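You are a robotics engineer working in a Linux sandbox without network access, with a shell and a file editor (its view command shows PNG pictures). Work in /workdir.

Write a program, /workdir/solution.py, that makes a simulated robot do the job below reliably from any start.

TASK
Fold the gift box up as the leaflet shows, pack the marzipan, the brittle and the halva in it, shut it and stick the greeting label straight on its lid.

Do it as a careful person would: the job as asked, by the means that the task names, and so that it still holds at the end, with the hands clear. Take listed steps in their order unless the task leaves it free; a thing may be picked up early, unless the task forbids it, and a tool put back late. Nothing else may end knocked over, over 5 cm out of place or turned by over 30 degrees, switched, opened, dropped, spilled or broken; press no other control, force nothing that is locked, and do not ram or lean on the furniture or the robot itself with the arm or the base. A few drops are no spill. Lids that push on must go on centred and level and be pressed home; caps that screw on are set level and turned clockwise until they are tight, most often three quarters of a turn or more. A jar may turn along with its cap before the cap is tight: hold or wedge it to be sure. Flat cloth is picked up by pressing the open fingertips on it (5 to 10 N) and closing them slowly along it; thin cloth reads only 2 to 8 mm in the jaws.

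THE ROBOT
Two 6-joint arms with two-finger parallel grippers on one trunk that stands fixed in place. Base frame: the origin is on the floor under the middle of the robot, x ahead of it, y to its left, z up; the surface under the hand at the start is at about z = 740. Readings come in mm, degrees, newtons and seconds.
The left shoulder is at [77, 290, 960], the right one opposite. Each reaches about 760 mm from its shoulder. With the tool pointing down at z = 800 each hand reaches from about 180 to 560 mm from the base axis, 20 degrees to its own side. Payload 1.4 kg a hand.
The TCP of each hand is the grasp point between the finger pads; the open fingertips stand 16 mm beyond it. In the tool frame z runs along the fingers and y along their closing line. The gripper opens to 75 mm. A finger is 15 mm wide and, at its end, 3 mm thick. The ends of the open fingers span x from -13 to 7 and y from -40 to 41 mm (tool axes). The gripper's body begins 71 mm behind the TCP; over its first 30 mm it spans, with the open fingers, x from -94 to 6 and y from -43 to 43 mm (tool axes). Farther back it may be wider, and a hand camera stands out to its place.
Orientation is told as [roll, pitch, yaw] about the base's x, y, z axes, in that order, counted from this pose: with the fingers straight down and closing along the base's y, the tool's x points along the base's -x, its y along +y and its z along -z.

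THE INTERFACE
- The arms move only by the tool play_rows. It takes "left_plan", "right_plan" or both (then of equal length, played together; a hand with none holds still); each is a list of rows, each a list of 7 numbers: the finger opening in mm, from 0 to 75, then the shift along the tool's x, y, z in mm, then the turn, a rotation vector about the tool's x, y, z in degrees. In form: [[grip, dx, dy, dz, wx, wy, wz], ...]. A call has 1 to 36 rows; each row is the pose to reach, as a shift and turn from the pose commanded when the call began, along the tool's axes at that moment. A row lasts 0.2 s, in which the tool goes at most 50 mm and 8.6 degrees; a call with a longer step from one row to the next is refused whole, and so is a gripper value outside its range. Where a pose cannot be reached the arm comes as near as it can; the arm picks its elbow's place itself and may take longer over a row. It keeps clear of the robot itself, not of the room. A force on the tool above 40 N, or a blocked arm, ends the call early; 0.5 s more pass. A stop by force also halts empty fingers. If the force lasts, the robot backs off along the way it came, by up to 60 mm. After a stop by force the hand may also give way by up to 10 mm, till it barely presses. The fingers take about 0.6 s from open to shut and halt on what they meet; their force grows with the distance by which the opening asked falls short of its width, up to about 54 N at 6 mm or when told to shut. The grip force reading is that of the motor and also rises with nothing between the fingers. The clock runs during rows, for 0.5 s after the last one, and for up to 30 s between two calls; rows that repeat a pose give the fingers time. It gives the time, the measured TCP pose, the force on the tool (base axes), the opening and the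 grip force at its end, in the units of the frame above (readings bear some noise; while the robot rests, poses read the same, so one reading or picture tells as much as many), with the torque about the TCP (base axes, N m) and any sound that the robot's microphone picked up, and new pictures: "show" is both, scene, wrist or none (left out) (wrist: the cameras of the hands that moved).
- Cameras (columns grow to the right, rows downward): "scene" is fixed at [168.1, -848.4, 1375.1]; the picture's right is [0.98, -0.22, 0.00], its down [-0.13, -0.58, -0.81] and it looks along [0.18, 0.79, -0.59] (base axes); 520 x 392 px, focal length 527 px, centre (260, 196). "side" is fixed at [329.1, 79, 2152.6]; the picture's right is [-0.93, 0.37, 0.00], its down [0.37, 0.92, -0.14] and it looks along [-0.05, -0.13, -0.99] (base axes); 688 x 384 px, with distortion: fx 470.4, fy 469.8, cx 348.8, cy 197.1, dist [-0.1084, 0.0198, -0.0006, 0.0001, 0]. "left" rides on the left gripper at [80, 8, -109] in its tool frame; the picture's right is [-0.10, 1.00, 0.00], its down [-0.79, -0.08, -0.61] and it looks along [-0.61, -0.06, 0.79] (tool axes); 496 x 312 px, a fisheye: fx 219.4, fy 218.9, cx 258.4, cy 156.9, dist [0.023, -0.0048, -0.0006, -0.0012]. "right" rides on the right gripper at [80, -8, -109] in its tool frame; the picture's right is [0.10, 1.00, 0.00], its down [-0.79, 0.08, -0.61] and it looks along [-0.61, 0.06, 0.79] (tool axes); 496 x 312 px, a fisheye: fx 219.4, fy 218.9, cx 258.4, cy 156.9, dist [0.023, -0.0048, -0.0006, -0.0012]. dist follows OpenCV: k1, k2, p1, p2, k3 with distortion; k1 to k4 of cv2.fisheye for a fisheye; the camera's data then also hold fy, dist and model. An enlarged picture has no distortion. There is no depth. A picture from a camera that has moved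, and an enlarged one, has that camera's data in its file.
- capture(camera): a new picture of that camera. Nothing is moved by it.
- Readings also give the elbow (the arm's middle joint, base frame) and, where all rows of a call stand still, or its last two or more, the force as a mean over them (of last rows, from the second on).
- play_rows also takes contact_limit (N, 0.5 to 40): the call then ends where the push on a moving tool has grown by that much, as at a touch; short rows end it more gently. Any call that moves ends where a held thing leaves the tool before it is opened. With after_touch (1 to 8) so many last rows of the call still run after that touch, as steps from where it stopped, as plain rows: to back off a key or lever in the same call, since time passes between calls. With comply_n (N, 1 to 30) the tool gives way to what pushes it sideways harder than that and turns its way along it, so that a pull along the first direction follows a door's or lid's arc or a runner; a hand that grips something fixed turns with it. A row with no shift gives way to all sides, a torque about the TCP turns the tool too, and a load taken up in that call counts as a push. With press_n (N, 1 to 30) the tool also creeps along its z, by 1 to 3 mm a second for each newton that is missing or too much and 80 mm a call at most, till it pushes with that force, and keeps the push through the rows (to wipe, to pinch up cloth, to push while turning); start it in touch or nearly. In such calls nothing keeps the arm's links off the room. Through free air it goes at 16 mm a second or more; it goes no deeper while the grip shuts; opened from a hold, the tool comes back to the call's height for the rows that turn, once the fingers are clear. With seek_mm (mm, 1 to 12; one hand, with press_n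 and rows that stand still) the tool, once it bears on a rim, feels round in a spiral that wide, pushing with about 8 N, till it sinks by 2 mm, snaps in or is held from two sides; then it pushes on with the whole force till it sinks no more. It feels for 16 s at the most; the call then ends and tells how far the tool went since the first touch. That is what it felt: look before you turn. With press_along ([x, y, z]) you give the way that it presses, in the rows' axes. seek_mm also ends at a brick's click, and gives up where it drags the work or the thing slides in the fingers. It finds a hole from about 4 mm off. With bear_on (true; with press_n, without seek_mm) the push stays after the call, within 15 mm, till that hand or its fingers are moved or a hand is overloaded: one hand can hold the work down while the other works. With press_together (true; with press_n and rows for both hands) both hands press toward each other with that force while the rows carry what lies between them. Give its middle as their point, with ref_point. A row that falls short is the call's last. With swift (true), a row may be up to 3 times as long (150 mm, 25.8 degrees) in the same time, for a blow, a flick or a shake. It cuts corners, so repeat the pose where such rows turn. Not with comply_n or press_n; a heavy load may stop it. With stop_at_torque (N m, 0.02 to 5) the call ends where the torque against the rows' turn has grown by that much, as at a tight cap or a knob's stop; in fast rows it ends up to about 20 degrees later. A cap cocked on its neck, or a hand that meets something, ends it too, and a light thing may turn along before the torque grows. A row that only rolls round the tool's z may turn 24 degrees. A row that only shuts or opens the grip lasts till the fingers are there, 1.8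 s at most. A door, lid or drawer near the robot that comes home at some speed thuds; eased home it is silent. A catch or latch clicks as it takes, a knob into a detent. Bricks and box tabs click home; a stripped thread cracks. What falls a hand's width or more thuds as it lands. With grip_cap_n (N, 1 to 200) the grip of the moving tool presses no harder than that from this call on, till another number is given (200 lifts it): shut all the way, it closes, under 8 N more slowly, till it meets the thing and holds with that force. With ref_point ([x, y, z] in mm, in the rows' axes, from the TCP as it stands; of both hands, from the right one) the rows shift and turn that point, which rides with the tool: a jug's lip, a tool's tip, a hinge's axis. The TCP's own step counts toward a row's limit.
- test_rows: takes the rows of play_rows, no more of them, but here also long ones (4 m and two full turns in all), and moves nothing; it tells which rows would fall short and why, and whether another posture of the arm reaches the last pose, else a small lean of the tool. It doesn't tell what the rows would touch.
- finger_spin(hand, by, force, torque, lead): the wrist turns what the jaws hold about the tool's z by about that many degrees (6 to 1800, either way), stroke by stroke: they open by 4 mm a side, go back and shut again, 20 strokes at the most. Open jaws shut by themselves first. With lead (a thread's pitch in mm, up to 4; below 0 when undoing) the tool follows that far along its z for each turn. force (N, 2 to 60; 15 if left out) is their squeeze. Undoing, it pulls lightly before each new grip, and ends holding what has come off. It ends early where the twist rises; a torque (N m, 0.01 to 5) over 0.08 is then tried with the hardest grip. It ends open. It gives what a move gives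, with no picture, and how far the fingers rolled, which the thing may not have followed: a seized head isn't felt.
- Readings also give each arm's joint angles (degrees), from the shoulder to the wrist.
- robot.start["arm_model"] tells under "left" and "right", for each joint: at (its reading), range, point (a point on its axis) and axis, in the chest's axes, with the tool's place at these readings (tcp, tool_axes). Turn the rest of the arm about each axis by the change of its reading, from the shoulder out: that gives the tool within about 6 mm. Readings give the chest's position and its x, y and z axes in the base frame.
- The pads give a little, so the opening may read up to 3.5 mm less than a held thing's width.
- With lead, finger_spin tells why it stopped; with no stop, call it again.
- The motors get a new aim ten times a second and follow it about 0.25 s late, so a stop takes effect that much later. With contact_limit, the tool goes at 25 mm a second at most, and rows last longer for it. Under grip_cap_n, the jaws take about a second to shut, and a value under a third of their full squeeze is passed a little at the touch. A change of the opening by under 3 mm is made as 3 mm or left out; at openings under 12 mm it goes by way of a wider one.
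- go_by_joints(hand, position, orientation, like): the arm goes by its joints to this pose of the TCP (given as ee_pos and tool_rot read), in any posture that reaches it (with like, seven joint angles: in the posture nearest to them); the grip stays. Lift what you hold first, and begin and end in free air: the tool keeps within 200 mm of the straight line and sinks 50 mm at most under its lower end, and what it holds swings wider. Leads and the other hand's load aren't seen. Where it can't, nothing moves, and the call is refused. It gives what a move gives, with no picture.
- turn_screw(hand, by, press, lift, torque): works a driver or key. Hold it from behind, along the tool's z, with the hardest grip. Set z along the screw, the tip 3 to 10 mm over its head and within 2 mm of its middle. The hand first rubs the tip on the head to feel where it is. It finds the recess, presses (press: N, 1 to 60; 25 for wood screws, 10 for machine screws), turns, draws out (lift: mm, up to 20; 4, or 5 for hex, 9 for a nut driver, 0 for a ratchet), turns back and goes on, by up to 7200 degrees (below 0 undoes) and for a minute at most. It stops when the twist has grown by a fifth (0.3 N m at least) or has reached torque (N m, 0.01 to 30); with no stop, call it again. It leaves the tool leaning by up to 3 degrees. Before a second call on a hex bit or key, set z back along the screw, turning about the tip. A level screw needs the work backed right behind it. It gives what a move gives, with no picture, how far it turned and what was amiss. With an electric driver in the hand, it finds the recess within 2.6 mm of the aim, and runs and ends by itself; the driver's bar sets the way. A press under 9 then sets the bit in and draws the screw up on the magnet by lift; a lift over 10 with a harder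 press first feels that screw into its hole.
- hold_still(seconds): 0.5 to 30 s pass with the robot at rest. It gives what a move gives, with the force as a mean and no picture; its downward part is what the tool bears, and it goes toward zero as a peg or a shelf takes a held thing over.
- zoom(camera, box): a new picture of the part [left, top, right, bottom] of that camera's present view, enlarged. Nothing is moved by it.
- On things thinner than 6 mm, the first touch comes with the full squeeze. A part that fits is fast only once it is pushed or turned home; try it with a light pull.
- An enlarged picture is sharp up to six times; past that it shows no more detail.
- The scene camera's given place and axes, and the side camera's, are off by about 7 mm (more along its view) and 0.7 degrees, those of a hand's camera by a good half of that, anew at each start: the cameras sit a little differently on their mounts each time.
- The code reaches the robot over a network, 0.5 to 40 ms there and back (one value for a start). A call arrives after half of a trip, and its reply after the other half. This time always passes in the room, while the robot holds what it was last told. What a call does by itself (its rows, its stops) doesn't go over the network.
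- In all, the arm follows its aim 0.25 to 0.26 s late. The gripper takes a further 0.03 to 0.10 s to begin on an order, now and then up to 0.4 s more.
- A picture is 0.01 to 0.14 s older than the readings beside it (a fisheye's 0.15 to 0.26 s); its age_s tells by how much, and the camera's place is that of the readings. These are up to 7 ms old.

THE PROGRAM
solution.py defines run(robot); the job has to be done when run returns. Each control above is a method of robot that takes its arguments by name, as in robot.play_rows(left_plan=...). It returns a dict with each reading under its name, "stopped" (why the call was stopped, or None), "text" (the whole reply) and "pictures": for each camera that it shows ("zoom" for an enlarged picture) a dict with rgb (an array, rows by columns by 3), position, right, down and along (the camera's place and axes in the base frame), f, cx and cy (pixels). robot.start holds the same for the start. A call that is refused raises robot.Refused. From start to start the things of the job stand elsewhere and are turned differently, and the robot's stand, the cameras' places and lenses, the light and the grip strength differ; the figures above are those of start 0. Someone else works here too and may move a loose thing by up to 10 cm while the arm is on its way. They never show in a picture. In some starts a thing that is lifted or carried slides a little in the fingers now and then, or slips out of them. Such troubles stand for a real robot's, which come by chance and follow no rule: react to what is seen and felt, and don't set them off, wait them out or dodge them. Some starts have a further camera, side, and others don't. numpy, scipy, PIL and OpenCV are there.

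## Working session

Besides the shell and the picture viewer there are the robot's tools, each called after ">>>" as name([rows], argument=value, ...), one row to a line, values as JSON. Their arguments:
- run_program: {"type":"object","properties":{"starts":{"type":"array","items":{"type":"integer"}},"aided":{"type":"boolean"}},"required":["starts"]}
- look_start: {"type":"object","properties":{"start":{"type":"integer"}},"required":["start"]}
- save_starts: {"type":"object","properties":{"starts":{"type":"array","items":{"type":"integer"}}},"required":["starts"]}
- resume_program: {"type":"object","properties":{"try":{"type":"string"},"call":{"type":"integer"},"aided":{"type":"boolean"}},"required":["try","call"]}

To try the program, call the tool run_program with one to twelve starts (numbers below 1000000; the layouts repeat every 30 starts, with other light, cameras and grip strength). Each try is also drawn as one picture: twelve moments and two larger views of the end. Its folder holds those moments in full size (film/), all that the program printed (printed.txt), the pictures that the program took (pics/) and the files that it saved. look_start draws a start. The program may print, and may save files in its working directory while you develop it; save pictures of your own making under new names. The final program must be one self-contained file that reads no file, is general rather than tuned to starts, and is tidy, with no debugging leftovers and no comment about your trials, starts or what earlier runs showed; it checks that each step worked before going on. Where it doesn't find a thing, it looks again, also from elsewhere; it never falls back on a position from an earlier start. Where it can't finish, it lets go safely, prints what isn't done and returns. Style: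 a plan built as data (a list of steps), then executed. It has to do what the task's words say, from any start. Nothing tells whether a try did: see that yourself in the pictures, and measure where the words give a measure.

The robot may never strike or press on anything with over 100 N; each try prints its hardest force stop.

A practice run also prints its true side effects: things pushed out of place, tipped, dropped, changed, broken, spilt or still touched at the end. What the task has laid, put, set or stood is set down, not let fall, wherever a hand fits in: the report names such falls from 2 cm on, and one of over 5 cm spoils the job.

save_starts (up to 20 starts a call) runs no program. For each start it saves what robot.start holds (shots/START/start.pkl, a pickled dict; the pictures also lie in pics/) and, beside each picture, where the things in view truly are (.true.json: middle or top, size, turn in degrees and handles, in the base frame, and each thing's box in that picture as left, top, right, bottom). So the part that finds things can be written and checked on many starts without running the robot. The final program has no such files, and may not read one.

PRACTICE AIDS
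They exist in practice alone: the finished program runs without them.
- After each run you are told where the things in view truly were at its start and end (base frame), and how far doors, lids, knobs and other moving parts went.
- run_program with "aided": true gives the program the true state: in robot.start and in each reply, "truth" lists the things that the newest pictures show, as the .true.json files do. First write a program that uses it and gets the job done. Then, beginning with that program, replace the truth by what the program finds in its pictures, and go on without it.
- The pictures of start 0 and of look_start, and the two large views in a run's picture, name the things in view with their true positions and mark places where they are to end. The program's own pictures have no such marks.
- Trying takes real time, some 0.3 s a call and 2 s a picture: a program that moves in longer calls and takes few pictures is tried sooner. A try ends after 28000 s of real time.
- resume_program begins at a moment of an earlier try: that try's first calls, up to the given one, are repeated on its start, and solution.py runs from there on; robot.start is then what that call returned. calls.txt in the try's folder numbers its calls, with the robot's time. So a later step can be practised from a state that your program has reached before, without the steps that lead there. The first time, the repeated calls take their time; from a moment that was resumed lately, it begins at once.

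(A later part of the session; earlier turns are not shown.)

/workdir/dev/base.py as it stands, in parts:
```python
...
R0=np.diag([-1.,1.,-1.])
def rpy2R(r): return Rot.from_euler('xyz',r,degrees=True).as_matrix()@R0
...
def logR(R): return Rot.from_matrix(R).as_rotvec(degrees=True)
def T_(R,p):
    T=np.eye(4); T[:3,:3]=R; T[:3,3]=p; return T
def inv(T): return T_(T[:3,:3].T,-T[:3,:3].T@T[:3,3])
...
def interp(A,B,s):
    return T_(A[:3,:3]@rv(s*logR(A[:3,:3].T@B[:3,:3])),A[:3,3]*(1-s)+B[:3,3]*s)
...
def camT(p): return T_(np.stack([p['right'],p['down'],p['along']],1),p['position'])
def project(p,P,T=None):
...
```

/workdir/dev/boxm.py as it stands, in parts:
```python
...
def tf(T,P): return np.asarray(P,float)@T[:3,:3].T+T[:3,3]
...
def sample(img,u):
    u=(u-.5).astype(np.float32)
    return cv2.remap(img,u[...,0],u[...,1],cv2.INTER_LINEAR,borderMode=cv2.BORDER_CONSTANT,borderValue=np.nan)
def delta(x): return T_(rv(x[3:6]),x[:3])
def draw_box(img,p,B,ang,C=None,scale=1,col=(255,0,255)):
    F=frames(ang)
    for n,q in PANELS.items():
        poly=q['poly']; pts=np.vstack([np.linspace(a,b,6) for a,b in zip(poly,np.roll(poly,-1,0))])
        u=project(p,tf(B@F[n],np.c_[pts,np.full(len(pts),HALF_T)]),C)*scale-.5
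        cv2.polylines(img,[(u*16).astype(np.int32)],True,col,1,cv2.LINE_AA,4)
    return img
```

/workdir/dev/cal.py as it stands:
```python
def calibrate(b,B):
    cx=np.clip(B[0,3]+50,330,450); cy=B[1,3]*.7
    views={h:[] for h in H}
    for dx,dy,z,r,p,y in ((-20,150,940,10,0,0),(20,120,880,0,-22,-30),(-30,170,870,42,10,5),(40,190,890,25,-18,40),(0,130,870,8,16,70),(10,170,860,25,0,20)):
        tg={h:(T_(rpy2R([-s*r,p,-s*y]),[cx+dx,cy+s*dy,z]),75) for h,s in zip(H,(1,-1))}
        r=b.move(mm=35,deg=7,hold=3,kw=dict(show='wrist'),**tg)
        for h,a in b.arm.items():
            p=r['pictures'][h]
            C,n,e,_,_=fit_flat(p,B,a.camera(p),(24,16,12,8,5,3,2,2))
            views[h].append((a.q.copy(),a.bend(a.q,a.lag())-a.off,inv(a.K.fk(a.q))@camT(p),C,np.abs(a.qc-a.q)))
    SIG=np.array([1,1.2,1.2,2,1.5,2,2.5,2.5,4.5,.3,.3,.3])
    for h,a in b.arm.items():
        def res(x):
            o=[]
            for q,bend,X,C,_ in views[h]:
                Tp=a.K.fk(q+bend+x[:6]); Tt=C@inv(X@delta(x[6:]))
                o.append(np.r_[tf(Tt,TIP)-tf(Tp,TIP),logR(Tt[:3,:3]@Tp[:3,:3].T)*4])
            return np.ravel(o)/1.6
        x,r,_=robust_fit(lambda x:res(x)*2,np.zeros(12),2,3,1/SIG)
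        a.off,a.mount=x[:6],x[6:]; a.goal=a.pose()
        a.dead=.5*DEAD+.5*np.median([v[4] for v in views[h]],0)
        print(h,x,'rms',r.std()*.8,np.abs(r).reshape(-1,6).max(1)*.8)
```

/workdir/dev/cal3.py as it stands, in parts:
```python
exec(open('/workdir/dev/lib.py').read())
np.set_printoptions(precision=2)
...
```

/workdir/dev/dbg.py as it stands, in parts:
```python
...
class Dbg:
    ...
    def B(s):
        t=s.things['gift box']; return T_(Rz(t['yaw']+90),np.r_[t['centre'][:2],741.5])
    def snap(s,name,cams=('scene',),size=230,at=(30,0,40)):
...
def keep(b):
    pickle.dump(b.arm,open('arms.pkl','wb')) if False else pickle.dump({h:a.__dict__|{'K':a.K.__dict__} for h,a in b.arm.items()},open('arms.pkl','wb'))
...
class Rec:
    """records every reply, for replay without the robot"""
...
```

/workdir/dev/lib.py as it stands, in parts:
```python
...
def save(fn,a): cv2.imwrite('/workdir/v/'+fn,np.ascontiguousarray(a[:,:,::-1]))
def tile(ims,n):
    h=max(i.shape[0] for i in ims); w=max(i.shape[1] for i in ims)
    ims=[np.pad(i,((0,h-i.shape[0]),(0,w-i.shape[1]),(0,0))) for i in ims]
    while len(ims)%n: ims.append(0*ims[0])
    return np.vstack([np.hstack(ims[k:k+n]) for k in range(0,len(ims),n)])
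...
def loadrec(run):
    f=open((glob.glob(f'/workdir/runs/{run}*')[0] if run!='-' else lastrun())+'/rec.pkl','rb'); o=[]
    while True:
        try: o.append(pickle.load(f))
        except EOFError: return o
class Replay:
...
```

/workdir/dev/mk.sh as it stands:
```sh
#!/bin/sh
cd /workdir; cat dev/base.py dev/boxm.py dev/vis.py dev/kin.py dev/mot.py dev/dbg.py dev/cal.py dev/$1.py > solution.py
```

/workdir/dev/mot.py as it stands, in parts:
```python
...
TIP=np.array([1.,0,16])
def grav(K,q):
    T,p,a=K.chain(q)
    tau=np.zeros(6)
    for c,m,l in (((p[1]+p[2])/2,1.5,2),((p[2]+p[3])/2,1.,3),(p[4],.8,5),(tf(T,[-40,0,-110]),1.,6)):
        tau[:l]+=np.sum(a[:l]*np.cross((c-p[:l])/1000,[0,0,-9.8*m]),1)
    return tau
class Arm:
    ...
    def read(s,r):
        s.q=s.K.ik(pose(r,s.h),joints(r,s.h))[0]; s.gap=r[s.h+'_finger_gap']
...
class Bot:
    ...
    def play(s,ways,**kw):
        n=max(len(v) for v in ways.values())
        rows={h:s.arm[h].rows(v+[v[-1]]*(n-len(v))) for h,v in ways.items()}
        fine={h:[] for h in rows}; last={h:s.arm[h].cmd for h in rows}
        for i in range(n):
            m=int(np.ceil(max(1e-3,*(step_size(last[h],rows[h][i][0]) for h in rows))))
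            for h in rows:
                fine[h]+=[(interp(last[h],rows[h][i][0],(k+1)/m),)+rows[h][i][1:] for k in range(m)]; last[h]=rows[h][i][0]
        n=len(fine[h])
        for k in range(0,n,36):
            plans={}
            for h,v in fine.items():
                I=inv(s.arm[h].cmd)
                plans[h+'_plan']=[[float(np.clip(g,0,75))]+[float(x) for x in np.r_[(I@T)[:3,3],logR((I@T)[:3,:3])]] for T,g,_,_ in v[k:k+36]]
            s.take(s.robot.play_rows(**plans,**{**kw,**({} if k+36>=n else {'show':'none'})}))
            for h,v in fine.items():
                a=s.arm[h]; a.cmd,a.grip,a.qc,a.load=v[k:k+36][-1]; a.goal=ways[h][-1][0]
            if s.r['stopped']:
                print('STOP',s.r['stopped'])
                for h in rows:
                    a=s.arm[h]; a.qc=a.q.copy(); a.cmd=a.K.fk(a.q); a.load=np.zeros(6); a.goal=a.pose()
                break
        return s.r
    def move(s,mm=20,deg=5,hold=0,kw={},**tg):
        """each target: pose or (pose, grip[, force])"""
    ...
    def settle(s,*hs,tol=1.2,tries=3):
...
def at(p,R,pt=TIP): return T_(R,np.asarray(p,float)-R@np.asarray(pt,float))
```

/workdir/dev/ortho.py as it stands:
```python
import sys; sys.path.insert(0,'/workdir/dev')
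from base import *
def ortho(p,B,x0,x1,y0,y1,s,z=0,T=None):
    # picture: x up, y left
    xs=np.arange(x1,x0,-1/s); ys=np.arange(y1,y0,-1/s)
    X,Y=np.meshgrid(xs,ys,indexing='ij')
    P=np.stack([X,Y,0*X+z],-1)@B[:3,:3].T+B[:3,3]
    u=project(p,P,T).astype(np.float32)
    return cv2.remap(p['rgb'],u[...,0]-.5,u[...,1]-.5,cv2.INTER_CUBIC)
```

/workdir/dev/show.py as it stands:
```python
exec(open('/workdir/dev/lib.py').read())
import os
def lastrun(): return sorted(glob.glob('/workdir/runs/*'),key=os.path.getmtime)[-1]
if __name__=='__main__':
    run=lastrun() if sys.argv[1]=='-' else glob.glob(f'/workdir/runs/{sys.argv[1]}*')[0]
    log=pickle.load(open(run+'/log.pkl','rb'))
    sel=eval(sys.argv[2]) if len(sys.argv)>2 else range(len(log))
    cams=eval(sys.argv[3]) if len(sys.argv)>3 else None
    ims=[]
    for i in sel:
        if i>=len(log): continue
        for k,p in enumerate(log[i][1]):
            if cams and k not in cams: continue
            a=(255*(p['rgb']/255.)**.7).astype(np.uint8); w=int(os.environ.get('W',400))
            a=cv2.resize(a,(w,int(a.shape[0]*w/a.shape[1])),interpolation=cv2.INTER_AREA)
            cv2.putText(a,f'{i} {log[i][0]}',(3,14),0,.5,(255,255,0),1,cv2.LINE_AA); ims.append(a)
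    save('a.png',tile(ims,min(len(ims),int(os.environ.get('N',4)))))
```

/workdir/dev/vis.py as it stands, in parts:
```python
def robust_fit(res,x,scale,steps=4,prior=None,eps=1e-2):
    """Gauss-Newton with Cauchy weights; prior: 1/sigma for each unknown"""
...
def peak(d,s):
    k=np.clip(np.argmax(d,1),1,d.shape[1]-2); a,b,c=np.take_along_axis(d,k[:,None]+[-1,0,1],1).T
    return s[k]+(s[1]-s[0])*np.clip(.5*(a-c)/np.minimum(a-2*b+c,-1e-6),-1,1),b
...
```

```bash
cd /workdir && cat > /tmp/t.py <<'EOF'
exec(open('/workdir/dev/lib.py').read()); exec(open('/workdir/dev/dbg.py').read())
s=open('/workdir/dev/cal.py').read().replace("            views[h].append","            print(h,n,round(e,2),p['age_s'],a.q,a.qc-a.q,grav(a.K,a.q)); IMS.append(draw_box(p['rgb'].copy(),p,B,{},C))\n            views[h].append").replace("        a.off,a.mount","        print(res(x).reshape(-1,6)*1.6)\n        a.off,a.mount")
exec(s); IMS=[]
robot=Replay('014'); b=Bot(robot); d=Dbg(b); calibrate(b,d.B()); save('a.png',tile(IMS[0::2],3))
EOF
python3 /tmp/t.py
```

```text
left 373 0.15 0.232 [23.4 18.9 92.7 64.2 80.6 23.7] [ 0.4  1.  -1.4 -0.3 -0.6  0.8] [ 0.   9.   6.   0.4  0.1 -0. ]
right 357 0.09 0.222 [16.3 15.9 96.7 64.6 80.  16.6] [-0.1  1.1  0.4 -0.5 -0.4 -0.4] [ 0.   8.5  6.   0.4  0.1 -0. ]
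left 284 0.11 0.206 [ 34.6  22.8  99.8  47.3 109.7  63. ] [ 0.5  1.1 -1.5 -0.5  1.   0.7] [ 0.   9.6  6.   0.6 -0.2 -0. ]
right 281 0.12 0.229 [ 28.9  18.1 106.6  43.4 108.7  56.7] [ 0.3  0.7  0.9 -0.7  0.8  0.8] [ 0.   8.8  6.   0.7 -0.1 -0. ]
left 392 0.14 0.231 [  7.5  29.3 106.3  52.   47.9   3.7] [-0.4  1.2 -1.3  1.1 -1.2 -1.1] [ 0.   9.4  4.9  0.   0.4 -0. ]
right 357 0.12 0.221 [  0.4  30.5 104.7  58.7  49.   -5.6] [-0.4  1.  -1.   0.9 -1.  -1.1] [ 0.   9.4  4.7 -0.2  0.3 -0. ]
left 413 0.11 0.232 [ 11.   29.6  89.6  57.7  59.8 -32.4] [ 0.4 -1.6 -0.4 -1.   0.5 -0.8] [ 0.  10.4  5.9  0.4  0.3 -0. ]
right 353 0.14 0.222 [  4.9  29.2  90.3  61.2  59.7 -39.7] [ 0.3 -1.5 -0.8 -0.8  0.5 -0.7] [ 0.  10.2  5.7  0.3  0.3 -0. ]
left 282 0.13 0.215 [ 35.3  47.5  66.6  81.3  89.4 -32. ] [ 1.8  3.  -3.2  3.5  3.4  0.8] [ 0.  12.1  5.4 -0.2 -0.  -0. ]
right 323 0.17 0.204 [ 28.6  40.1  78.2  75.8  89.1 -37.2] [ 3.7  4.2 -3.7  3.9  5.1  1.5] [ 0.  11.2  5.3 -0.2 -0.  -0. ]
left 389 0.11 0.236 [12.6 32.4 95.2 53.6 62.7 -5.4] [ 1.6 -0.5 -1.5  1.9  1.5  0.4] [ 0.  10.4  5.4  0.2  0.2 -0. ]
right 343 0.11 0.226 [  4.3  31.2  97.8  55.   60.2 -12.6] [ 3.7 -0.3 -2.5  2.6  4.5  0.8] [ 0.  10.   5.3  0.1  0.3 -0. ]
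[[-0.8  0.1 -0.  -0.4 -0.4  0.2]
 [-3.1  0.3 -0.1 -0.1 -0.  -0.2]
 [ 0.9  1.2 -2.  -0.8 -2.2  0.8]
 [-2.4  0.2  0.8  0.7 -1.8  0.7]
 [-1.5 -5.  -5.1 -9.1 -1.1  5.1]
 [-2.8 -0.5 -0.3  1.1 -0.5 -0.5]]
left [ 0.8 -2.3  2.1 -3.5  0.9  0.4 -0.9 -2.5 -4.1 -0.2  0.1  0.1] rms 2.2612027932903085 [0.8 3.1 2.2 2.4 9.1 2.8]
[[-0.1  0.   0.2 -0.5 -0.5 -0.2]
 [ 1.5 -0.6  0.2 -0.1 -2.3 -0.1]
 [ 0.7 -0.7 -0.4  1.2 -0.3  0.1]
 [-1.6 -0.4  0.4 -0.5  0.6  0.4]
 [-2.   2.6 -2.7  2.6 -0.6 -1.6]
 [-1.1  1.1  0.1 -0.3  0.6  1.9]]
right [ 0.8 -0.6  0.5 -1.3  0.8  2.6  3.6  0.8  7.1 -0.1  0.2  0.1] rms 1.1608317620300512 [0.5 2.3 1.2 1.6 2.7 1.9]
```

```bash
cd /workdir && python3 - <<'EOF'
exec(open('/workdir/dev/lib.py').read())
R=loadrec('014')
print(R[5][2]['text']); print({k:v for k,v in R[5][2].items() if k not in('text','pictures','truth')}.keys()); print(R[6][2]['text'][:300])
EOF
```

```text
t: 14.4
left_ee_pos: [369.0, 108.0, 870.9]
left_tool_rot: [-8.8, 12.7, -68.2]
left_wrist_force: [-7.7, 5.7, -0.8]
left_wrist_torque: [-0.12, -0.01, -0.02]
left_finger_gap: 75.1
left_grip_force: 0.1
left_joint angles: [35.3, 47.5, 0.0, 66.6, 81.3, 89.4, -32.0]
left_elbow: [235.0, 175.9, 1138.0]
left hand out of reach, approached as far as the arm can: row 8 (row 8: the arm would meet the other arm; short by 5.0 mm and 3.0 degrees)
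right_ee_pos: [371.2, -157.5, 873.7]
right_tool_rot: [9.3, 10.7, 66.6]
right_wrist_force: [-7.1, -4.5, -0.5]
right_wrist_torque: [0.09, -0.06, 0.05]
right_finger_gap: 75.1
right_grip_force: 0.0
right_joint angles: [28.6, 40.1, 0.0, 78.2, 75.8, 89.1, -37.2]
right_elbow: [227.0, -209.1, 1162.0]
right hand out of reach, approached as far as the arm can: row 8 (row 8: the arm would meet the other arm; short by 11.0 mm and 7.0 degrees)
left joints allow a turn about the tool's z of: [80.0, -150.0]
right joints allow a turn about the tool's z of: [160.0, 0.0]
chest position: [-0.1, 0.0, 959.9]
chest axes: [[1.0, 0.0, 0.0], [0.0, 1.0, 0.0], [0.0, 0.0, 1.0]]
dict_keys(['stopped', 't', 'left_ee_pos', 'left_tool_rot', 'left_wrist_force', 'left_wrist_torque', 'left_finger_gap', 'left_grip_force', 'left_joint angles', 'left_elbow', 'left hand out of reach, approached as far as the arm can', 'right_ee_pos', 'right_tool_rot', 'right_wrist_force', 'right_wrist_torque', 'right_finger_gap', 'right_grip_force', 'right_joint angles', 'right_elbow', 'right hand out of reach, approached as far as the arm can', "left joints allow a turn about the tool's z of", "right joints allow a turn about the tool's z of", 'chest position', 'chest axes'])
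t: 17.7
left_ee_pos: [379.7, 153.9, 858.2]
left_tool_rot: [-27.3, -1.3, -17.4]
left_wrist_force: [7.7, -1.5, -0.4]
left_mean force: [7.13, -1.12, -0.66]
left_wrist_torque: [0.09, -0.01, -0.05]
left_finger_gap: 75.1
left_grip_force: 0.0
left_joint angles: [12.6, 32.4, 0.0, 95.2, 53.6, 62.7, -5.4]
lef
```

```bash
cd /workdir && cat > dev/e9.py <<'EOF'
def run(robot):
    b=Bot(robot)
    def test(pairs):
        plans={}
        for k,h in enumerate(H):
            I=inv(b.arm[h].cmd)
            plans[h+'_plan']=[[30.]+[float(x) for x in np.r_[(I@T[k])[:3,3],logR((I@T[k])[:3,:3])]] for T in pairs]
        t=time.time(); r=robot.test_rows(**plans); print(time.time()-t,r['text'],list(r.keys()))
    test([(T_(R0,[350,y,800]),T_(R0,[350,-y,800])) for y in range(130,20,-10)])
    test([(T_(rpy2R([-30,0,0]),[350,y,800]),T_(rpy2R([30,0,0]),[350,-y,800])) for y in range(130,-20,-10)])
    test([(T_(rpy2R([0,0,-90]),[350,y,800]),T_(rpy2R([0,0,90]),[350,-y,800])) for y in range(200,60,-10)])
    test([(T_(rpy2R([0,0,0]),[350,200,800]),T_(rpy2R([0,0,90]),[x,0,760])) for x in range(300,100,-10)])
EOF
dev/mk.sh e9
```

```text
(no output)
```

>>> run_program(starts=[7])

```text
start 7: the program ran to its end; ended at 0 s after 4 calls; force stops 0; side effects: none; picture: runs/015_start7/film.png
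truly, at the start (base frame, mm): gift box middle [317.0, -31.0, 741.0], turned -97.0 degrees; marzipan middle [570.0, 432.0, 757.0], turned 165.0 degrees; gift box inside top [321.0, -31.0, 743.0], turned -97.0 degrees; brittle middle [555.0, 351.0, 756.0], turned 169.0 degrees; halva middle [539.0, 271.0, 757.0], turned 173.0 degrees; greeting label middle [469.0, -362.0, 815.0], turned -106.0 degrees; gift box front wall middle [225.0, -19.0, 741.0], turned to 0.0 degrees (shut 90.0, open 0.0); gift box right front ear middle [211.0, -140.0, 741.0], turned to -0.0 degrees (shut 90.0, open 0.0); gift box right outer wall middle [301.0, -160.0, 741.0], turned to 0.0 degrees (shut 90.0, open 0.0); gift box right wall top middle [296.0, -194.0, 741.0], turned to 0.0 degrees (shut 90.0, open 0.0); gift box back wall middle [410.0, -43.0, 741.0], turned to -0.0 degrees (shut 90.0, open 0.0); gift box right back ear middle [393.0, -164.0, 741.0], turned to 0.0 degrees (shut 90.0, open 0.0); gift box left front ear middle [242.0, 102.0, 741.0], turned to -0.0 degrees (shut 90.0, open 0.0); gift box right inner wall middle [292.0, -228.0, 741.0], turned to 0.0 degrees (shut 90.0, open 0.0); gift box left outer wall middle [334.0, 98.0, 741.0], turned to 0.0 degrees (shut 90.0, open 0.0); gift box left wall top middle [339.0, 133.0, 741.0], turned to 0.0 degrees (shut 90.0, open 0.0)
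truly, at the end (base frame, mm): gift box middle [317.0, -31.0, 741.0], turned -97.0 degrees; marzipan middle [570.0, 432.0, 757.0], turned 165.0 degrees; gift box inside top [321.0, -31.0, 743.0], turned -97.0 degrees; brittle middle [555.0, 351.0, 756.0], turned 169.0 degrees; halva middle [539.0, 271.0, 757.0], turned 173.0 degrees; greeting label middle [469.0, -362.0, 815.0], turned -106.0 degrees; gift box front wall middle [225.0, -19.0, 741.0], turned to 0.0 degrees (shut 90.0, open 0.0); gift box right front ear middle [211.0, -140.0, 741.0], turned to -0.0 degrees (shut 90.0, open 0.0); gift box right outer wall middle [301.0, -160.0, 741.0], turned to 0.0 degrees (shut 90.0, open 0.0); gift box right wall top middle [296.0, -194.0, 741.0], turned to 0.0 degrees (shut 90.0, open 0.0); gift box back wall middle [410.0, -43.0, 741.0], turned to -0.0 degrees (shut 90.0, open 0.0); gift box right back ear middle [393.0, -164.0, 741.0], turned to 0.0 degrees (shut 90.0, open 0.0); gift box left front ear middle [242.0, 102.0, 741.0], turned to -0.0 degrees (shut 90.0, open 0.0); gift box right inner wall middle [292.0, -228.0, 741.0], turned to 0.0 degrees (shut 90.0, open 0.0); gift box left outer wall middle [334.0, 98.0, 741.0], turned to 0.0 degrees (shut 90.0, open 0.0); gift box left wall top middle [339.0, 133.0, 741.0], turned to 0.0 degrees (shut 90.0, open 0.0)
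truly, parts that move: gift box front wall turns from 90 (shut) to 0 (open) degrees: 0 at the start, 0 to 0 on the way, 0 at the end; gift box right front ear turns from 90 (shut) to 0 (open) degrees: -0 at the start, -0 to -0 on the way, -0 at the end; gift box right outer wall turns from 90 (shut) to 0 (open) degrees: 0 at the start, 0 to 0 on the way, 0 at the end; gift box right wall top turns from 90 (shut) to 0 (open) degrees: 0 at the start, 0 to 0 on the way, 0 at the end; gift box back wall turns from 90 (shut) to 0 (open) degrees: -0 at the start, -0 to -0 on the way, -0 at the end; gift box right back ear turns from 90 (shut) to 0 (open) degrees: 0 at the start, 0 to 0 on the way, 0 at the end; gift box left front ear turns from 90 (shut) to 0 (open) degrees: -0 at the start, -0 to -0 on the way, -0 at the end; gift box right inner wall turns from 90 (shut) to 0 (open) degrees: 0 at the start, 0 to 0 on the way, 0 at the end
0.13605237007141113 every row is in reach ['stopped', 'text', 'every row is in reach', 'pictures']
0.10343098640441895 every row is in reach ['stopped', 'text', 'every row is in reach', 'pictures']
0.16364479064941406 left hand would fall short: row 9, 10, 11 (row 9: the arm would meet the other arm; short by 7.0 mm and 0.0 degrees; no clear posture reaches the last pose from here; it does with the tool turned by [0.0, 15.0, 0.0] degrees about the base axes)
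right hand would fall short: row 10, 11 (row 10: the arm would meet the other arm; short by 10.0 mm and 0.0 degrees; another posture of the arm reaches the last pose) ['stopped', 'text', 'left hand would fall short', 'right hand would fall short', 'pictures']
0.1759624481201172 right hand would fall short: row 9, 10, 11, 12, 13, 14, 15, 16, 17, 18, 19, 20 (row 9: the arm would meet the robot's body; short by 7.0 mm and 0.0 degrees; no clear posture reaches the last pose from here) ['stopped', 'text', 'right hand would fall short', 'pictures']
```

```bash
cd /workdir && sed -i 's/(0,130,870,8,16,70)/(0,185,870,12,14,65)/' dev/cal.py && python3 - <<'EOF'
s=open('dev/mot.py').read()
s=s.replace("            if s.r['stopped']:","            for k_,v_ in s.r.items():\n                if 'out of reach' in k_: print('SHORT',k_[:5],v_)\n            if s.r['stopped']:")
open('dev/mot.py','w').write(s)
EOF
cat > dev/e8.py <<'EOF'
def run(robot):
    robot=Rec(robot); b=Bot(robot); d=Dbg(b); B=d.B(); calibrate(b,B); b.move(mm=35,deg=7,left=T_(R0,[350,200,900]),right=T_(R0,[330,-200,900])); d.snap('cal'); keep(b)
    def P(p,rpy,pt=TIP): return B@at(p,rpy2R(rpy),pt)
    def W(f): return B[:3,:3]@f
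    hold=P([93,40,2],[-30,0,0])
    b.move(left=(P([93,40,40],[-30,0,0]),0)); b.settle('left')
    b.move(left=[hold,(hold,0,[0,0,-10])],mm=10)
    lo=[1,-15,16]; o=[10,0,0]
    b.move(right=(P([87,-168,30],o,lo),30)); b.settle('right')
    b.move(right=[P([87,-163,-0.5],o,lo),(P([87,-163,-0.5],o,lo),30,[0,0,-2])],mm=8)
    b.move(right=[(P([87,-152,-0.5],o,lo),30,[0,0,-2]),(P([87,-152,-0.5],o,lo),30,W([0,4,-1]))],mm=4,hold=1)
    sn=lambda n:d.snap(n,('scene',),at=(87,-100,20),size=100)
    sn('in')
    def arc(a,r,F):
        c,s=np.cos(np.radians(a)),np.sin(np.radians(a)); return (P([87,-95-r*c,r*s],o,lo),30,W([0,F*c,-F*s]))
    for a in (10,20,35):
        b.move(right=arc(a,57,4),mm=3); sn('up')
    b.move(right=P([87,-120,35],o,lo),mm=4); sn('push')
    b.move(right=P([87,-165,35],o,lo),mm=6); sn('off')
    o=[30,0,0]
    b.move(right=(P([87,-175,15],o),0),mm=10)
    for a in (70,90,110,130,150,170):
        pts=[P([87,-95-45*np.cos(np.radians(t))-4*np.sin(np.radians(t)),45*np.sin(np.radians(t))-4*np.cos(np.radians(t))],o) for t in range(20,a+1,10)]
        b.move(right=pts,mm=10,hold=1); sn(f'to{a}')
        b.move(right=pts[::-1],mm=15); sn('off')
    robot.hold_still(seconds=10); sn('10s')
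EOF
dev/mk.sh e8
```

```text
(no output)
```

>>> run_program(starts=[7], aided=true)

```text
start 7: the program ran to its end; ended at 92 s after 57 calls; force stops 0; side effects: eid box back is still touched; picture: runs/016_start7/film.png
truly, at the start (base frame, mm): gift box middle [317.0, -31.0, 741.0], turned -97.0 degrees; marzipan middle [570.0, 432.0, 757.0], turned 165.0 degrees; gift box inside top [321.0, -31.0, 743.0], turned -97.0 degrees; brittle middle [555.0, 351.0, 756.0], turned 169.0 degrees; halva middle [539.0, 271.0, 757.0], turned 173.0 degrees; greeting label middle [469.0, -362.0, 815.0], turned -106.0 degrees; gift box front wall middle [225.0, -19.0, 741.0], turned to 0.0 degrees (shut 90.0, open 0.0); gift box right front ear middle [211.0, -140.0, 741.0], turned to -0.0 degrees (shut 90.0, open 0.0); gift box right outer wall middle [301.0, -160.0, 741.0], turned to 0.0 degrees (shut 90.0, open 0.0); gift box right wall top middle [296.0, -194.0, 741.0], turned to 0.0 degrees (shut 90.0, open 0.0); gift box back wall middle [410.0, -43.0, 741.0], turned to -0.0 degrees (shut 90.0, open 0.0); gift box right back ear middle [393.0, -164.0, 741.0], turned to 0.0 degrees (shut 90.0, open 0.0); gift box left front ear middle [242.0, 102.0, 741.0], turned to -0.0 degrees (shut 90.0, open 0.0); gift box right inner wall middle [292.0, -228.0, 741.0], turned to 0.0 degrees (shut 90.0, open 0.0); gift box left outer wall middle [334.0, 98.0, 741.0], turned to 0.0 degrees (shut 90.0, open 0.0); gift box left wall top middle [339.0, 133.0, 741.0], turned to 0.0 degrees (shut 90.0, open 0.0)
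truly, at the end (base frame, mm): gift box middle [317.0, -31.0, 742.0], turned -97.0 degrees; marzipan middle [570.0, 432.0, 757.0], turned 165.0 degrees; gift box inside top [321.0, -31.0, 743.0], turned -97.0 degrees; brittle middle [555.0, 351.0, 756.0], turned 169.0 degrees; halva middle [539.0, 271.0, 757.0], turned 173.0 degrees; greeting label middle [469.0, -362.0, 815.0], turned -106.0 degrees; gift box right back ear middle [393.0, -164.0, 742.0], turned to 0.0 degrees (shut 90.0, open 0.0); gift box back wall middle [410.0, -43.0, 741.0], turned to 0.0 degrees (shut 90.0, open 0.0); gift box left back ear middle [424.0, 79.0, 742.0], turned to 0.1 degrees (shut 90.0, open 0.0); gift box right wall top middle [296.0, -194.0, 742.0], turned to -0.0 degrees (shut 90.0, open 0.0); gift box right outer wall middle [301.0, -160.0, 742.0], turned to 0.0 degrees (shut 90.0, open 0.0); gift box right inner wall middle [292.0, -228.0, 742.0], turned to -0.0 degrees (shut 90.0, open 0.0); gift box right lid wing middle [487.0, -164.0, 742.0], turned to 0.0 degrees (shut 90.0, open 0.0); gift box left outer wall middle [334.0, 98.0, 742.0], turned to 0.0 degrees (shut 90.0, open 0.0); gift box lid middle [500.0, -55.0, 741.0], turned to 0.0 degrees (shut 90.0, open 0.0); gift box left lid wing middle [516.0, 55.0, 742.0], turned to 0.1 degrees (shut 90.0, open 0.0)
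truly, parts that move: gift box front wall turns from 90 (shut) to 0 (open) degrees: 0 at the start, 0 to 0 on the way, 0 at the end; gift box right front ear turns from 90 (shut) to 0 (open) degrees: -0 at the start, -0 to -0 on the way, -0 at the end; gift box right outer wall turns from 90 (shut) to 0 (open) degrees: 0 at the start, 0 to 0 on the way, 0 at the end; gift box right wall top turns from 90 (shut) to 0 (open) degrees: 0 at the start, 0 to 0 on the way, -0 at the end; gift box back wall turns from 90 (shut) to 0 (open) degrees: -0 at the start, -0 to -0 on the way, 0 at the end; gift box right back ear turns from 90 (shut) to 0 (open) degrees: 0 at the start, 0 to 7.2 on the way, 0 at the end; gift box left front ear turns from 90 (shut) to 0 (open) degrees: -0 at the start, -0 to -0 on the way, -0 at the end; gift box right inner wall turns from 90 (shut) to 0 (open) degrees: 0 at the start, 0 to 0 on the way, -0 at the end
left [ 0.8 -2.1  2.  -3.4  0.9  0.5 -0.5 -2.3 -4.5 -0.2  0.1  0.1] rms 1.5018089369197312 [0.9 2.9 2.7 2.7 5.1 2. ]
right [ 0.7 -0.5  0.3 -1.2  0.9  2.7  3.5  0.3  7.2 -0.1  0.2  0.1] rms 1.0118461135719923 [0.6 2.5 1.4 1.9 4.3 0.5]
#0 cal 317 -31 741 -7 0  | l 4,231,141 e0,-2,-1 g75 r 32,-164,142 e-0,2,-0 g75
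#1 in 317 -31 742 -7 0  | l 87,44,6 e-6,5,4 g0 r 84,-130,2 e-2,7,0 g30
#2 up 317 -31 742 -7 0 earBR=7 | r 84,-131,9 e-2,6,-4 g30
#3 up 317 -31 742 -7 0  | r 89,-119,22 e3,14,-1 g30
#4 up 317 -31 742 -7 0  | r 87,-113,31 e2,13,-4 g30
#5 push 317 -31 742 -7 0  | r 88,-106,38 e0,-1,0 g30
#6 off 317 -31 742 -7 0  | r 85,-150,35 e-2,0,-3 g30
#7 to70 317 -31 742 -7 0  | r 86,-114,39 e-1,0,-2 g0
#8 off 317 -31 742 -7 0  | r 84,-139,11 e-3,-0,-1 g0
#9 to90 317 -31 742 -7 0  | r 88,-99,44 e1,0,-1 g0
#10 off 317 -31 742 -7 0  | r 84,-139,11 e-3,-0,-0 g0
#11 to110 317 -31 742 -7 0  | r 87,-84,44 e0,-0,0 g0
#12 off 317 -31 742 -7 0  | r 84,-140,11 e-3,-0,-1 g0
#13 to130 317 -31 742 -7 0  | r 87,-70,38 e0,-1,1 g0
#14 off 317 -31 742 -7 0  | r 84,-139,11 e-3,-0,-1 g0
#15 to150 317 -31 742 -7 0  | r 86,-59,25 e-1,-1,-1 g0
#16 off 317 -31 742 -7 0  | r 84,-139,11 e-3,0,-1 g0
#17 to170 317 -31 742 -7 0  | r 87,-51,12 e0,-0,0 g0
#18 off 317 -31 742 -7 0  | r 84,-139,10 e-3,0,-2 g0
#19 10s 317 -31 742 -7 0  |
```

```bash
cd /workdir && W=600 N=3 python3 dev/show.py - '[1,2,3]'
```

```text
(no output)
```

View /workdir/v/a.png

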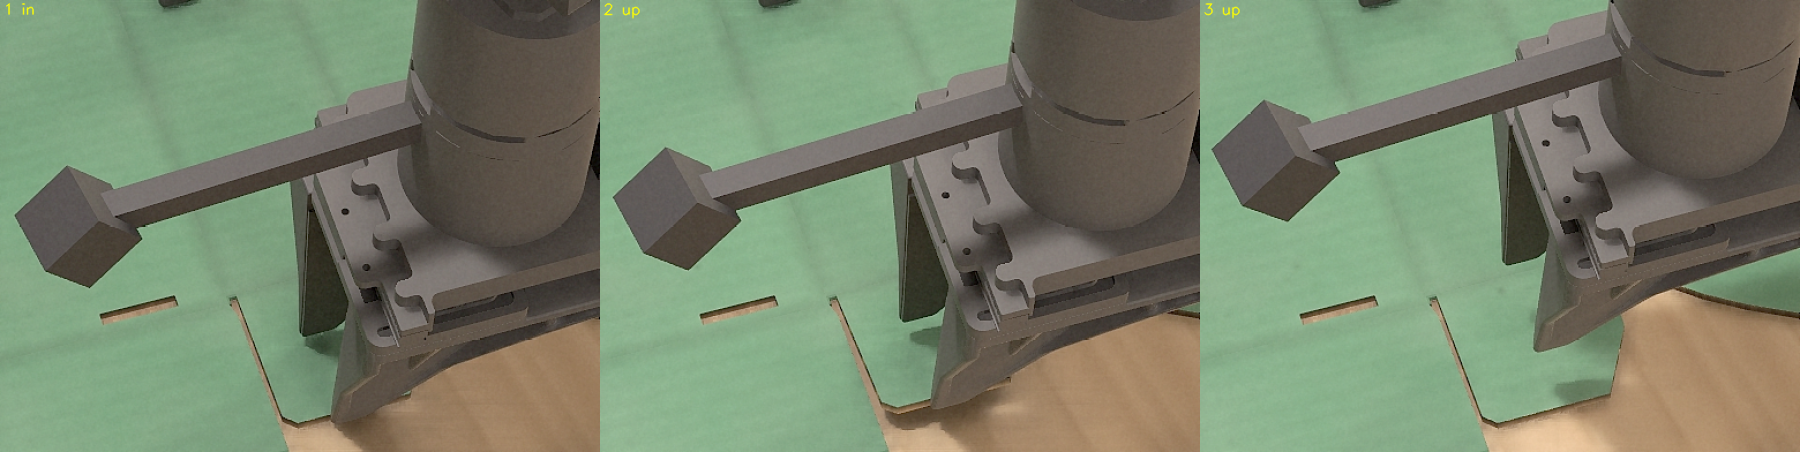

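```bash
cd /workdir && cat > /tmp/t.py <<'EOF'
exec(open('/workdir/dev/lib.py').read())
MT={('28','right'):[-1.2,2.35,-3.04,-.32,.09,.17],('21','left'):[2.8,2.26,6.7,-.13,.11,.08],('1','left'):[-1.25,1.08,-4.77,-.05,-.06,-.09]}
ims=[]
for (run,h),mt in MT.items():
    B,am,out=pickle.load(open(f'runs/009_start{run}/cal.pkl','rb'))
    V=[o for o in out if o[0]==h and o[1]=='view' and o[5]>70]
    p=V[0][-1]; X=inv(V[0][6])@camT(p)@delta(np.array(mt)); gap=np.mean([o[5] for o in V])
    st=np.array([o[-1]['rgb'] for o in V]).astype(np.float32)
    m=np.percentile(st,70,axis=0)
    S=7; x0,y0,x1,y1=165,110,345,200
    im=cv2.resize((255*(m[y0:y1,x0:x1]/255)**.6).astype(np.uint8),None,fx=S,fy=S,interpolation=cv2.INTER_CUBIC)
    for s in (1,-1):
        for line in ([(6,0,-50),(6,0,16),(6,3,16),(6,7,-10),(6,24,-50)],[(6,0,16),(-4,0,16),(-14,0,6),(-35,0,-15)]):
            P=np.array(line,float); P[:,1]=s*(P[:,1]+gap/2)
            P=np.vstack([np.linspace(a,b,6) for a,b in zip(P,P[1:])])
            u=(project(p,P,X)-[x0,y0])*S-.5
            cv2.polylines(im,[(u*16).astype(np.int32)],False,(255,0,255),1,cv2.LINE_AA,4)
    ims.append(im[:400])
save('a.png',tile(ims,1))
EOF
python3 /tmp/t.py
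```

```text
(no output)
```

View /workdir/v/a.png

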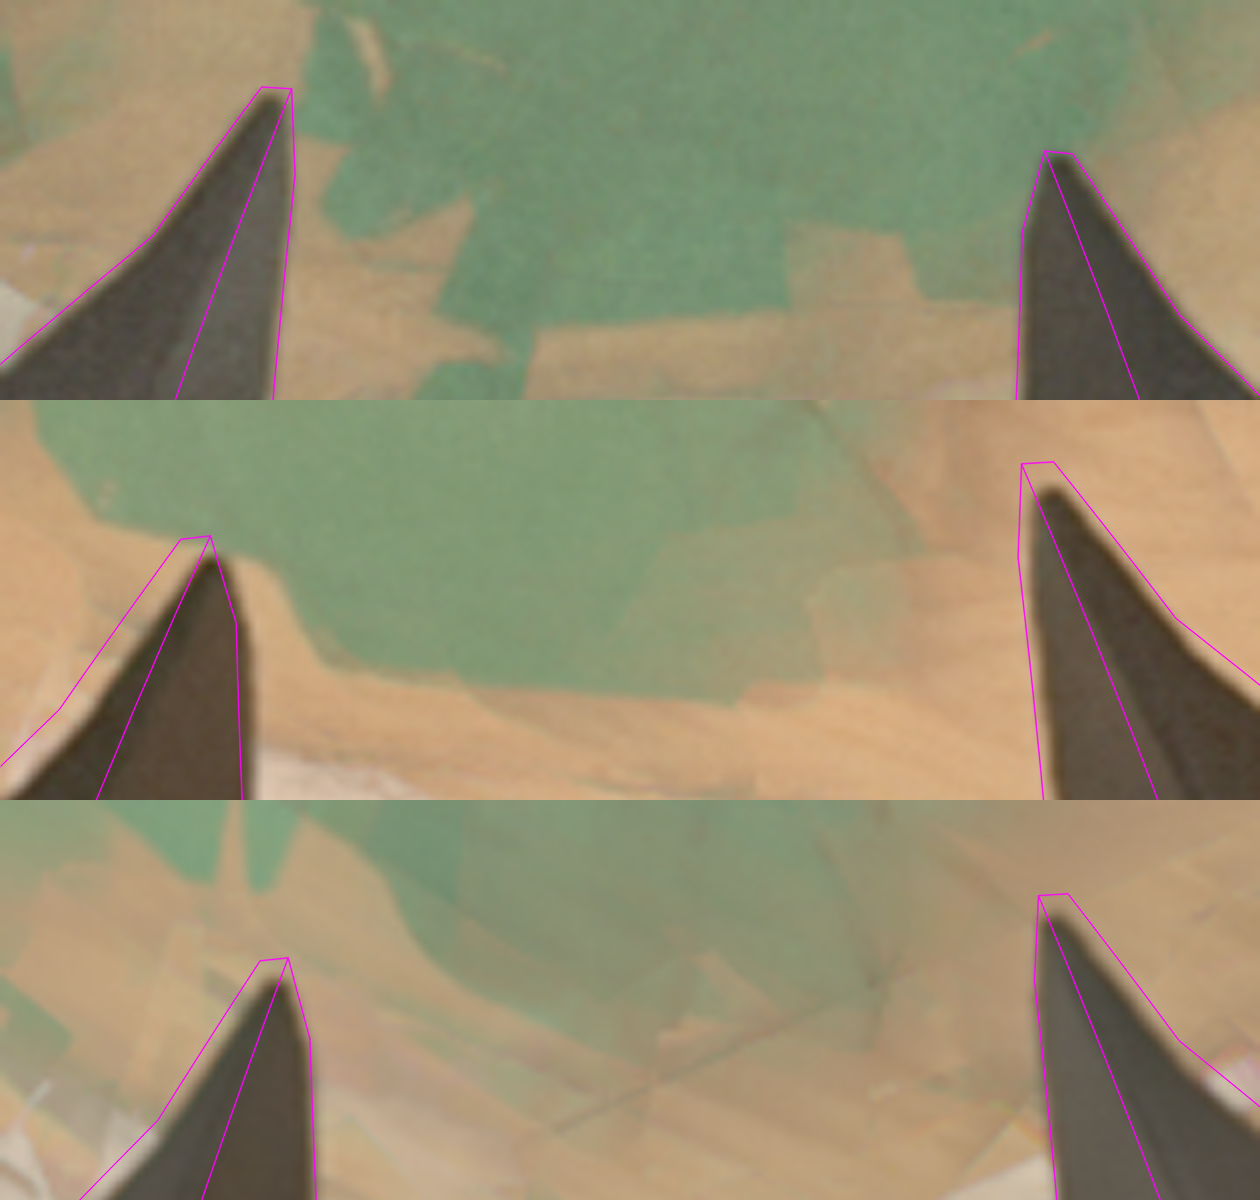

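```bash
cd /workdir && cat > /tmp/t.py <<'EOF'
exec(open('/workdir/dev/lib.py').read())
np.set_printoptions(precision=2)
MT={('1','left'):[-1.25,1.08,-4.77,-.05,-.06,-.09],('1','right'):[.13,.36,-5.51,-.53,-.1,-.08],('16','left'):[1.59,.1,5.11,.31,-.39,-.51],('16','right'):[.83,1.36,-1.94,-.33,0,0],
('19','left'):[-.33,-2.23,-4.74,-.05,-.13,-.26],('19','right'):[-2.12,-1.89,-.09,.06,-.22,-.07],('21','left'):[2.8,2.26,6.7,-.13,.11,.08],('21','right'):[.4,.32,-4.73,-.62,-.21,-.18],
('25','left'):[3.65,-3.15,4.1,.36,-.07,-.08],('25','right'):[0,1.53,-3.98,-.11,-.05,-.03],('28','left'):[-2.48,.51,-5.59,-.16,-.2,-.16],('28','right'):[-1.2,2.35,-3.04,-.32,.09,.17]}
ZO=np.array([11,6,0,-6,-12,-18,-24,-30.]); ZI=np.array([12,7,0,-7,-14.])
def edges(sh,gap):
    to=sh[:8]; xi=sh[8:13]; P=[]; D=[]
    for s in (1,-1):
        o=np.c_[np.full(8,6.),s*(gap/2+to),ZO]; i=np.c_[xi,np.full(5,s*(gap/2+sh[14])),ZI]
        P+=[o,i,[[6,s*(gap/2+sh[15]),sh[13]]]]; D+=[np.tile([0,s,0],(8,1)),np.tile([0,-s,0],(5,1)),[[0,0,1]]]
    return np.vstack(P),np.vstack(D)
sh=np.r_[np.interp(-ZO,[-16,10,50],[2,6,23]),ZI-20,15,0,.9]
def meas(img,p,X,P,D,reach):
    u=project(p,P,X); n=project(p,P+D,X)-u; n/=np.linalg.norm(n,axis=1)[:,None]
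    s=np.arange(-reach-1,reach+1.1,.5); pr=sample(img,u[:,None]+s[None,:,None]*n[:,None])
    off,h=peak(pr[:,4:]-pr[:,:-4],s[2:-2]); return u+off[:,None]*n,n
C=[]
for (run,h),mt in MT.items():
    B,am,out=pickle.load(open(f'runs/009_start{run}/cal.pkl','rb')); G=[]
    for lo,hi in ((70,80),(35,45)):
        V=[o for o in out if o[0]==h and o[1]=='view' and lo<o[5]<hi]
        p=V[0][-1]; X=inv(V[0][6])@camT(p); gap=np.mean([o[5] for o in V])
        G.append((cv2.GaussianBlur(np.mean([o[-1]['rgb'][...,1] for o in V],0).astype(np.float32),(0,0),.6),gap))
    C.append(dict(p=p,X=X,G=G,mt0=np.array(mt),mt=np.array(mt),name=run+h[0]))
from scipy.optimize import least_squares
for reach in (7,5,3,2.5):
    for c in C: c['m']=[meas(g,c['p'],c['X']@delta(c['mt']),*edges(sh,gap),reach) for g,gap in c['G']]
    def res(x):
        o=[]
        for c,m in zip(C,x[16:].reshape(-1,6)):
            for (g,gap),(t,n) in zip(c['G'],c['m']): o.append(((project(c['p'],edges(x[:16],gap)[0],c['X']@delta(m))-t)*n).sum(1)/.2)
            o.append((m-c['mt0'])/[1.5,1.5,1.5,.3,.3,.3])
        return np.concatenate(o)
    s=least_squares(res,np.r_[sh,np.ravel([c['mt'] for c in C])],loss='soft_l1',max_nfev=12)
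    sh=s.x[:16]
    for c,m in zip(C,s.x[16:].reshape(-1,6)): c['mt']=m
    print(sh,np.median(np.abs(s.fun))*.2)
for c in C:
    T=lambda m:tf(inv(c['X']@delta(m)),TIP)
    print(c['name'],c['mt'],c['X'][:3,:3]@(T(c['mt'])-T(c['mt0'])),[round(g[1],1) for g in c['G']])
pickle.dump({c['name']:c['mt'] for c in C},open('v/mt.pkl','wb'))
EOF
python3 /tmp/t.py | sed 's/np.float64//g'
```

```text
[  3.37   4.28   5.34   6.43   7.68  10.08  12.61  15.13 -10.19 -14.62 -20.8  -24.79 -29.65  14.79   0.47   1.13] 0.19884329889798383
[  3.33   4.21   5.29   6.36   7.59   9.97  12.49  15.04 -10.48 -14.94 -20.53 -24.51 -28.93  14.72   0.49   1.23] 0.16672794051911943
[  3.44   4.34   5.41   6.49   7.71  10.09  12.62  15.17  -8.57 -13.01 -18.77 -23.05 -27.31  14.12   0.34   1.19] 0.12105310623292748
[  3.29   4.19   5.29   6.33   7.51   9.8   12.31  14.84  -9.4  -13.83 -19.39 -23.76 -27.71  13.77   0.41   1.11] 0.11503254697523393
1l [-1.86  1.71 -6.47  0.17 -0.2  -0.16] [-1.15  0.91  1.4 ] [(75.0), (39.9)]
1r [-0.81  1.63 -7.53 -0.56 -0.01 -0.27] [-0.06  0.78  2.42] [(74.8), (40.0)]
16l [ 1.24  0.57  4.6   0.    0.29 -0.63] [ 0.84 -1.23  1.11] [(75.0), (39.9)]
16r [ 0.79  1.49 -3.95 -0.53  0.05 -0.07] [-0.68  0.    1.95] [(75.0), (39.9)]
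19l [-0.78 -1.95 -5.13 -0.22 -0.02  0.1 ] [0.37 0.13 0.74] [(75.0), (40.0)]
19r [-2.04 -0.48 -0.01 -0.04 -0.1  -0.23] [ 1.33 -0.48  0.94] [(75.0), (40.0)]
21l [ 1.15  2.47  4.67  0.1   0.21 -0.08] [-1.69  1.28  1.45] [(75.0), (40.0)]
21r [ 0.48  1.26 -5.35 -0.74 -0.41  0.02] [0.69 0.35 1.23] [(75.0), (40.0)]
25l [ 3.73 -2.5   1.84  0.41 -0.18  0.25] [-1.02  0.04  2.11] [(75.0), (39.8)]
25r [ 0.05  2.96 -3.64  0.11 -0.28  0.48] [0.89 0.33 0.31] [(74.8), (40.0)]
28l [-4.11  0.71 -5.38 -0.1  -0.1  -0.33] [-0.    1.41 -0.14] [(74.8), (39.9)]
28r [-1.05  3.56 -3.73 -0.18  0.05  0.38] [ 0.22 -0.13  1.09] [(74.8), (39.8)]
```

```bash
cd /workdir && python3 - <<'EOF'
s=open('/tmp/t.py').read()
s=s.replace("        return np.concatenate(o)","        o.append(np.mean([c['X'][:3,:3]@(tf(inv(c['X']@delta(m)),TIP)-tf(inv(c['X']@delta(c['mt0'])),TIP)) for c,m in zip(C,x[16:].reshape(-1,6))],0)*30-[0,0,9])\n        return np.concatenate(o)")
s=s.replace("s=least_squares(res,np.r_[sh,np.ravel([c['mt'] for c in C])],loss='soft_l1',max_nfev=12)","class s: x,fun,_=robust_fit(res,np.r_[sh,np.ravel([c['mt'] for c in C])],4,3)")
open('dev/fingerfit.py','w').write(s)
EOF
python3 dev/fingerfit.py | sed 's/np.float64//g' | cut -c1-130
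```

```text
[  3.43   4.32   5.39   6.46   7.72  10.1   12.62  15.12 -12.18 -16.2  -21.42 -24.87 -28.8   14.51   0.56   1.31] 0.19744859617632
[  3.27   4.17   5.24   6.27   7.51   9.87  12.41  14.95  -9.01 -13.91 -19.32 -23.62 -28.    14.74   0.41   1.42] 0.19653137594454
[  3.32   4.21   5.31   6.35   7.58   9.97  12.48  15.03  -9.91 -14.29 -19.73 -23.9  -27.98  14.75   0.36   1.4 ] 0.14182796183591
[  3.32   4.21   5.29   6.35   7.57   9.94  12.46  14.97  -9.66 -14.29 -19.82 -23.87 -28.21  14.81   0.38   1.48] 0.11897753037931
1l [-1.95  1.15 -5.65  0.15 -0.17 -0.16] [-1.04  0.92  0.44] [(75.0), (39.9)]
1r [-0.66  1.38 -6.31 -0.45 -0.05 -0.23] [0.21 0.69 1.13] [(74.8), (40.0)]
16l [ 1.3  -0.7   5.34 -0.31  0.26 -0.57] [ 0.94 -1.23  0.16] [(75.0), (39.9)]
16r [ 0.79  1.25 -3.32 -0.4   0.05 -0.09] [-0.77 -0.    1.13] [(75.0), (39.9)]
19l [-0.85 -2.24 -4.4  -0.13 -0.    0.08] [ 0.37  0.15 -0.16] [(75.0), (40.0)]
19r [-1.77 -1.13  0.74 -0.08 -0.19 -0.21] [ 1.37 -0.53  0.01] [(75.0), (40.0)]
21l [ 1.29  2.4   5.31  0.28  0.16 -0.15] [-1.74  1.3   0.67] [(75.0), (40.0)]
21r [ 0.68  1.33 -4.59 -0.51 -0.47  0.02] [0.67 0.29 0.34] [(75.0), (40.0)]
25l [ 3.52 -2.91  2.06  0.45 -0.11  0.26] [-1.3   0.05  1.61] [(75.0), (39.8)]
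25r [ 0.14  2.13 -3.   -0.02 -0.31  0.51] [ 0.9   0.31 -0.54] [(74.8), (40.0)]
28l [-4.31 -0.16 -4.94 -0.21 -0.04 -0.35] [-0.17  1.43 -0.86] [(74.8), (39.9)]
28r [-1.03  2.93 -2.91 -0.22  0.06  0.4 ] [ 0.3  -0.19  0.12] [(74.8), (39.8)]
```

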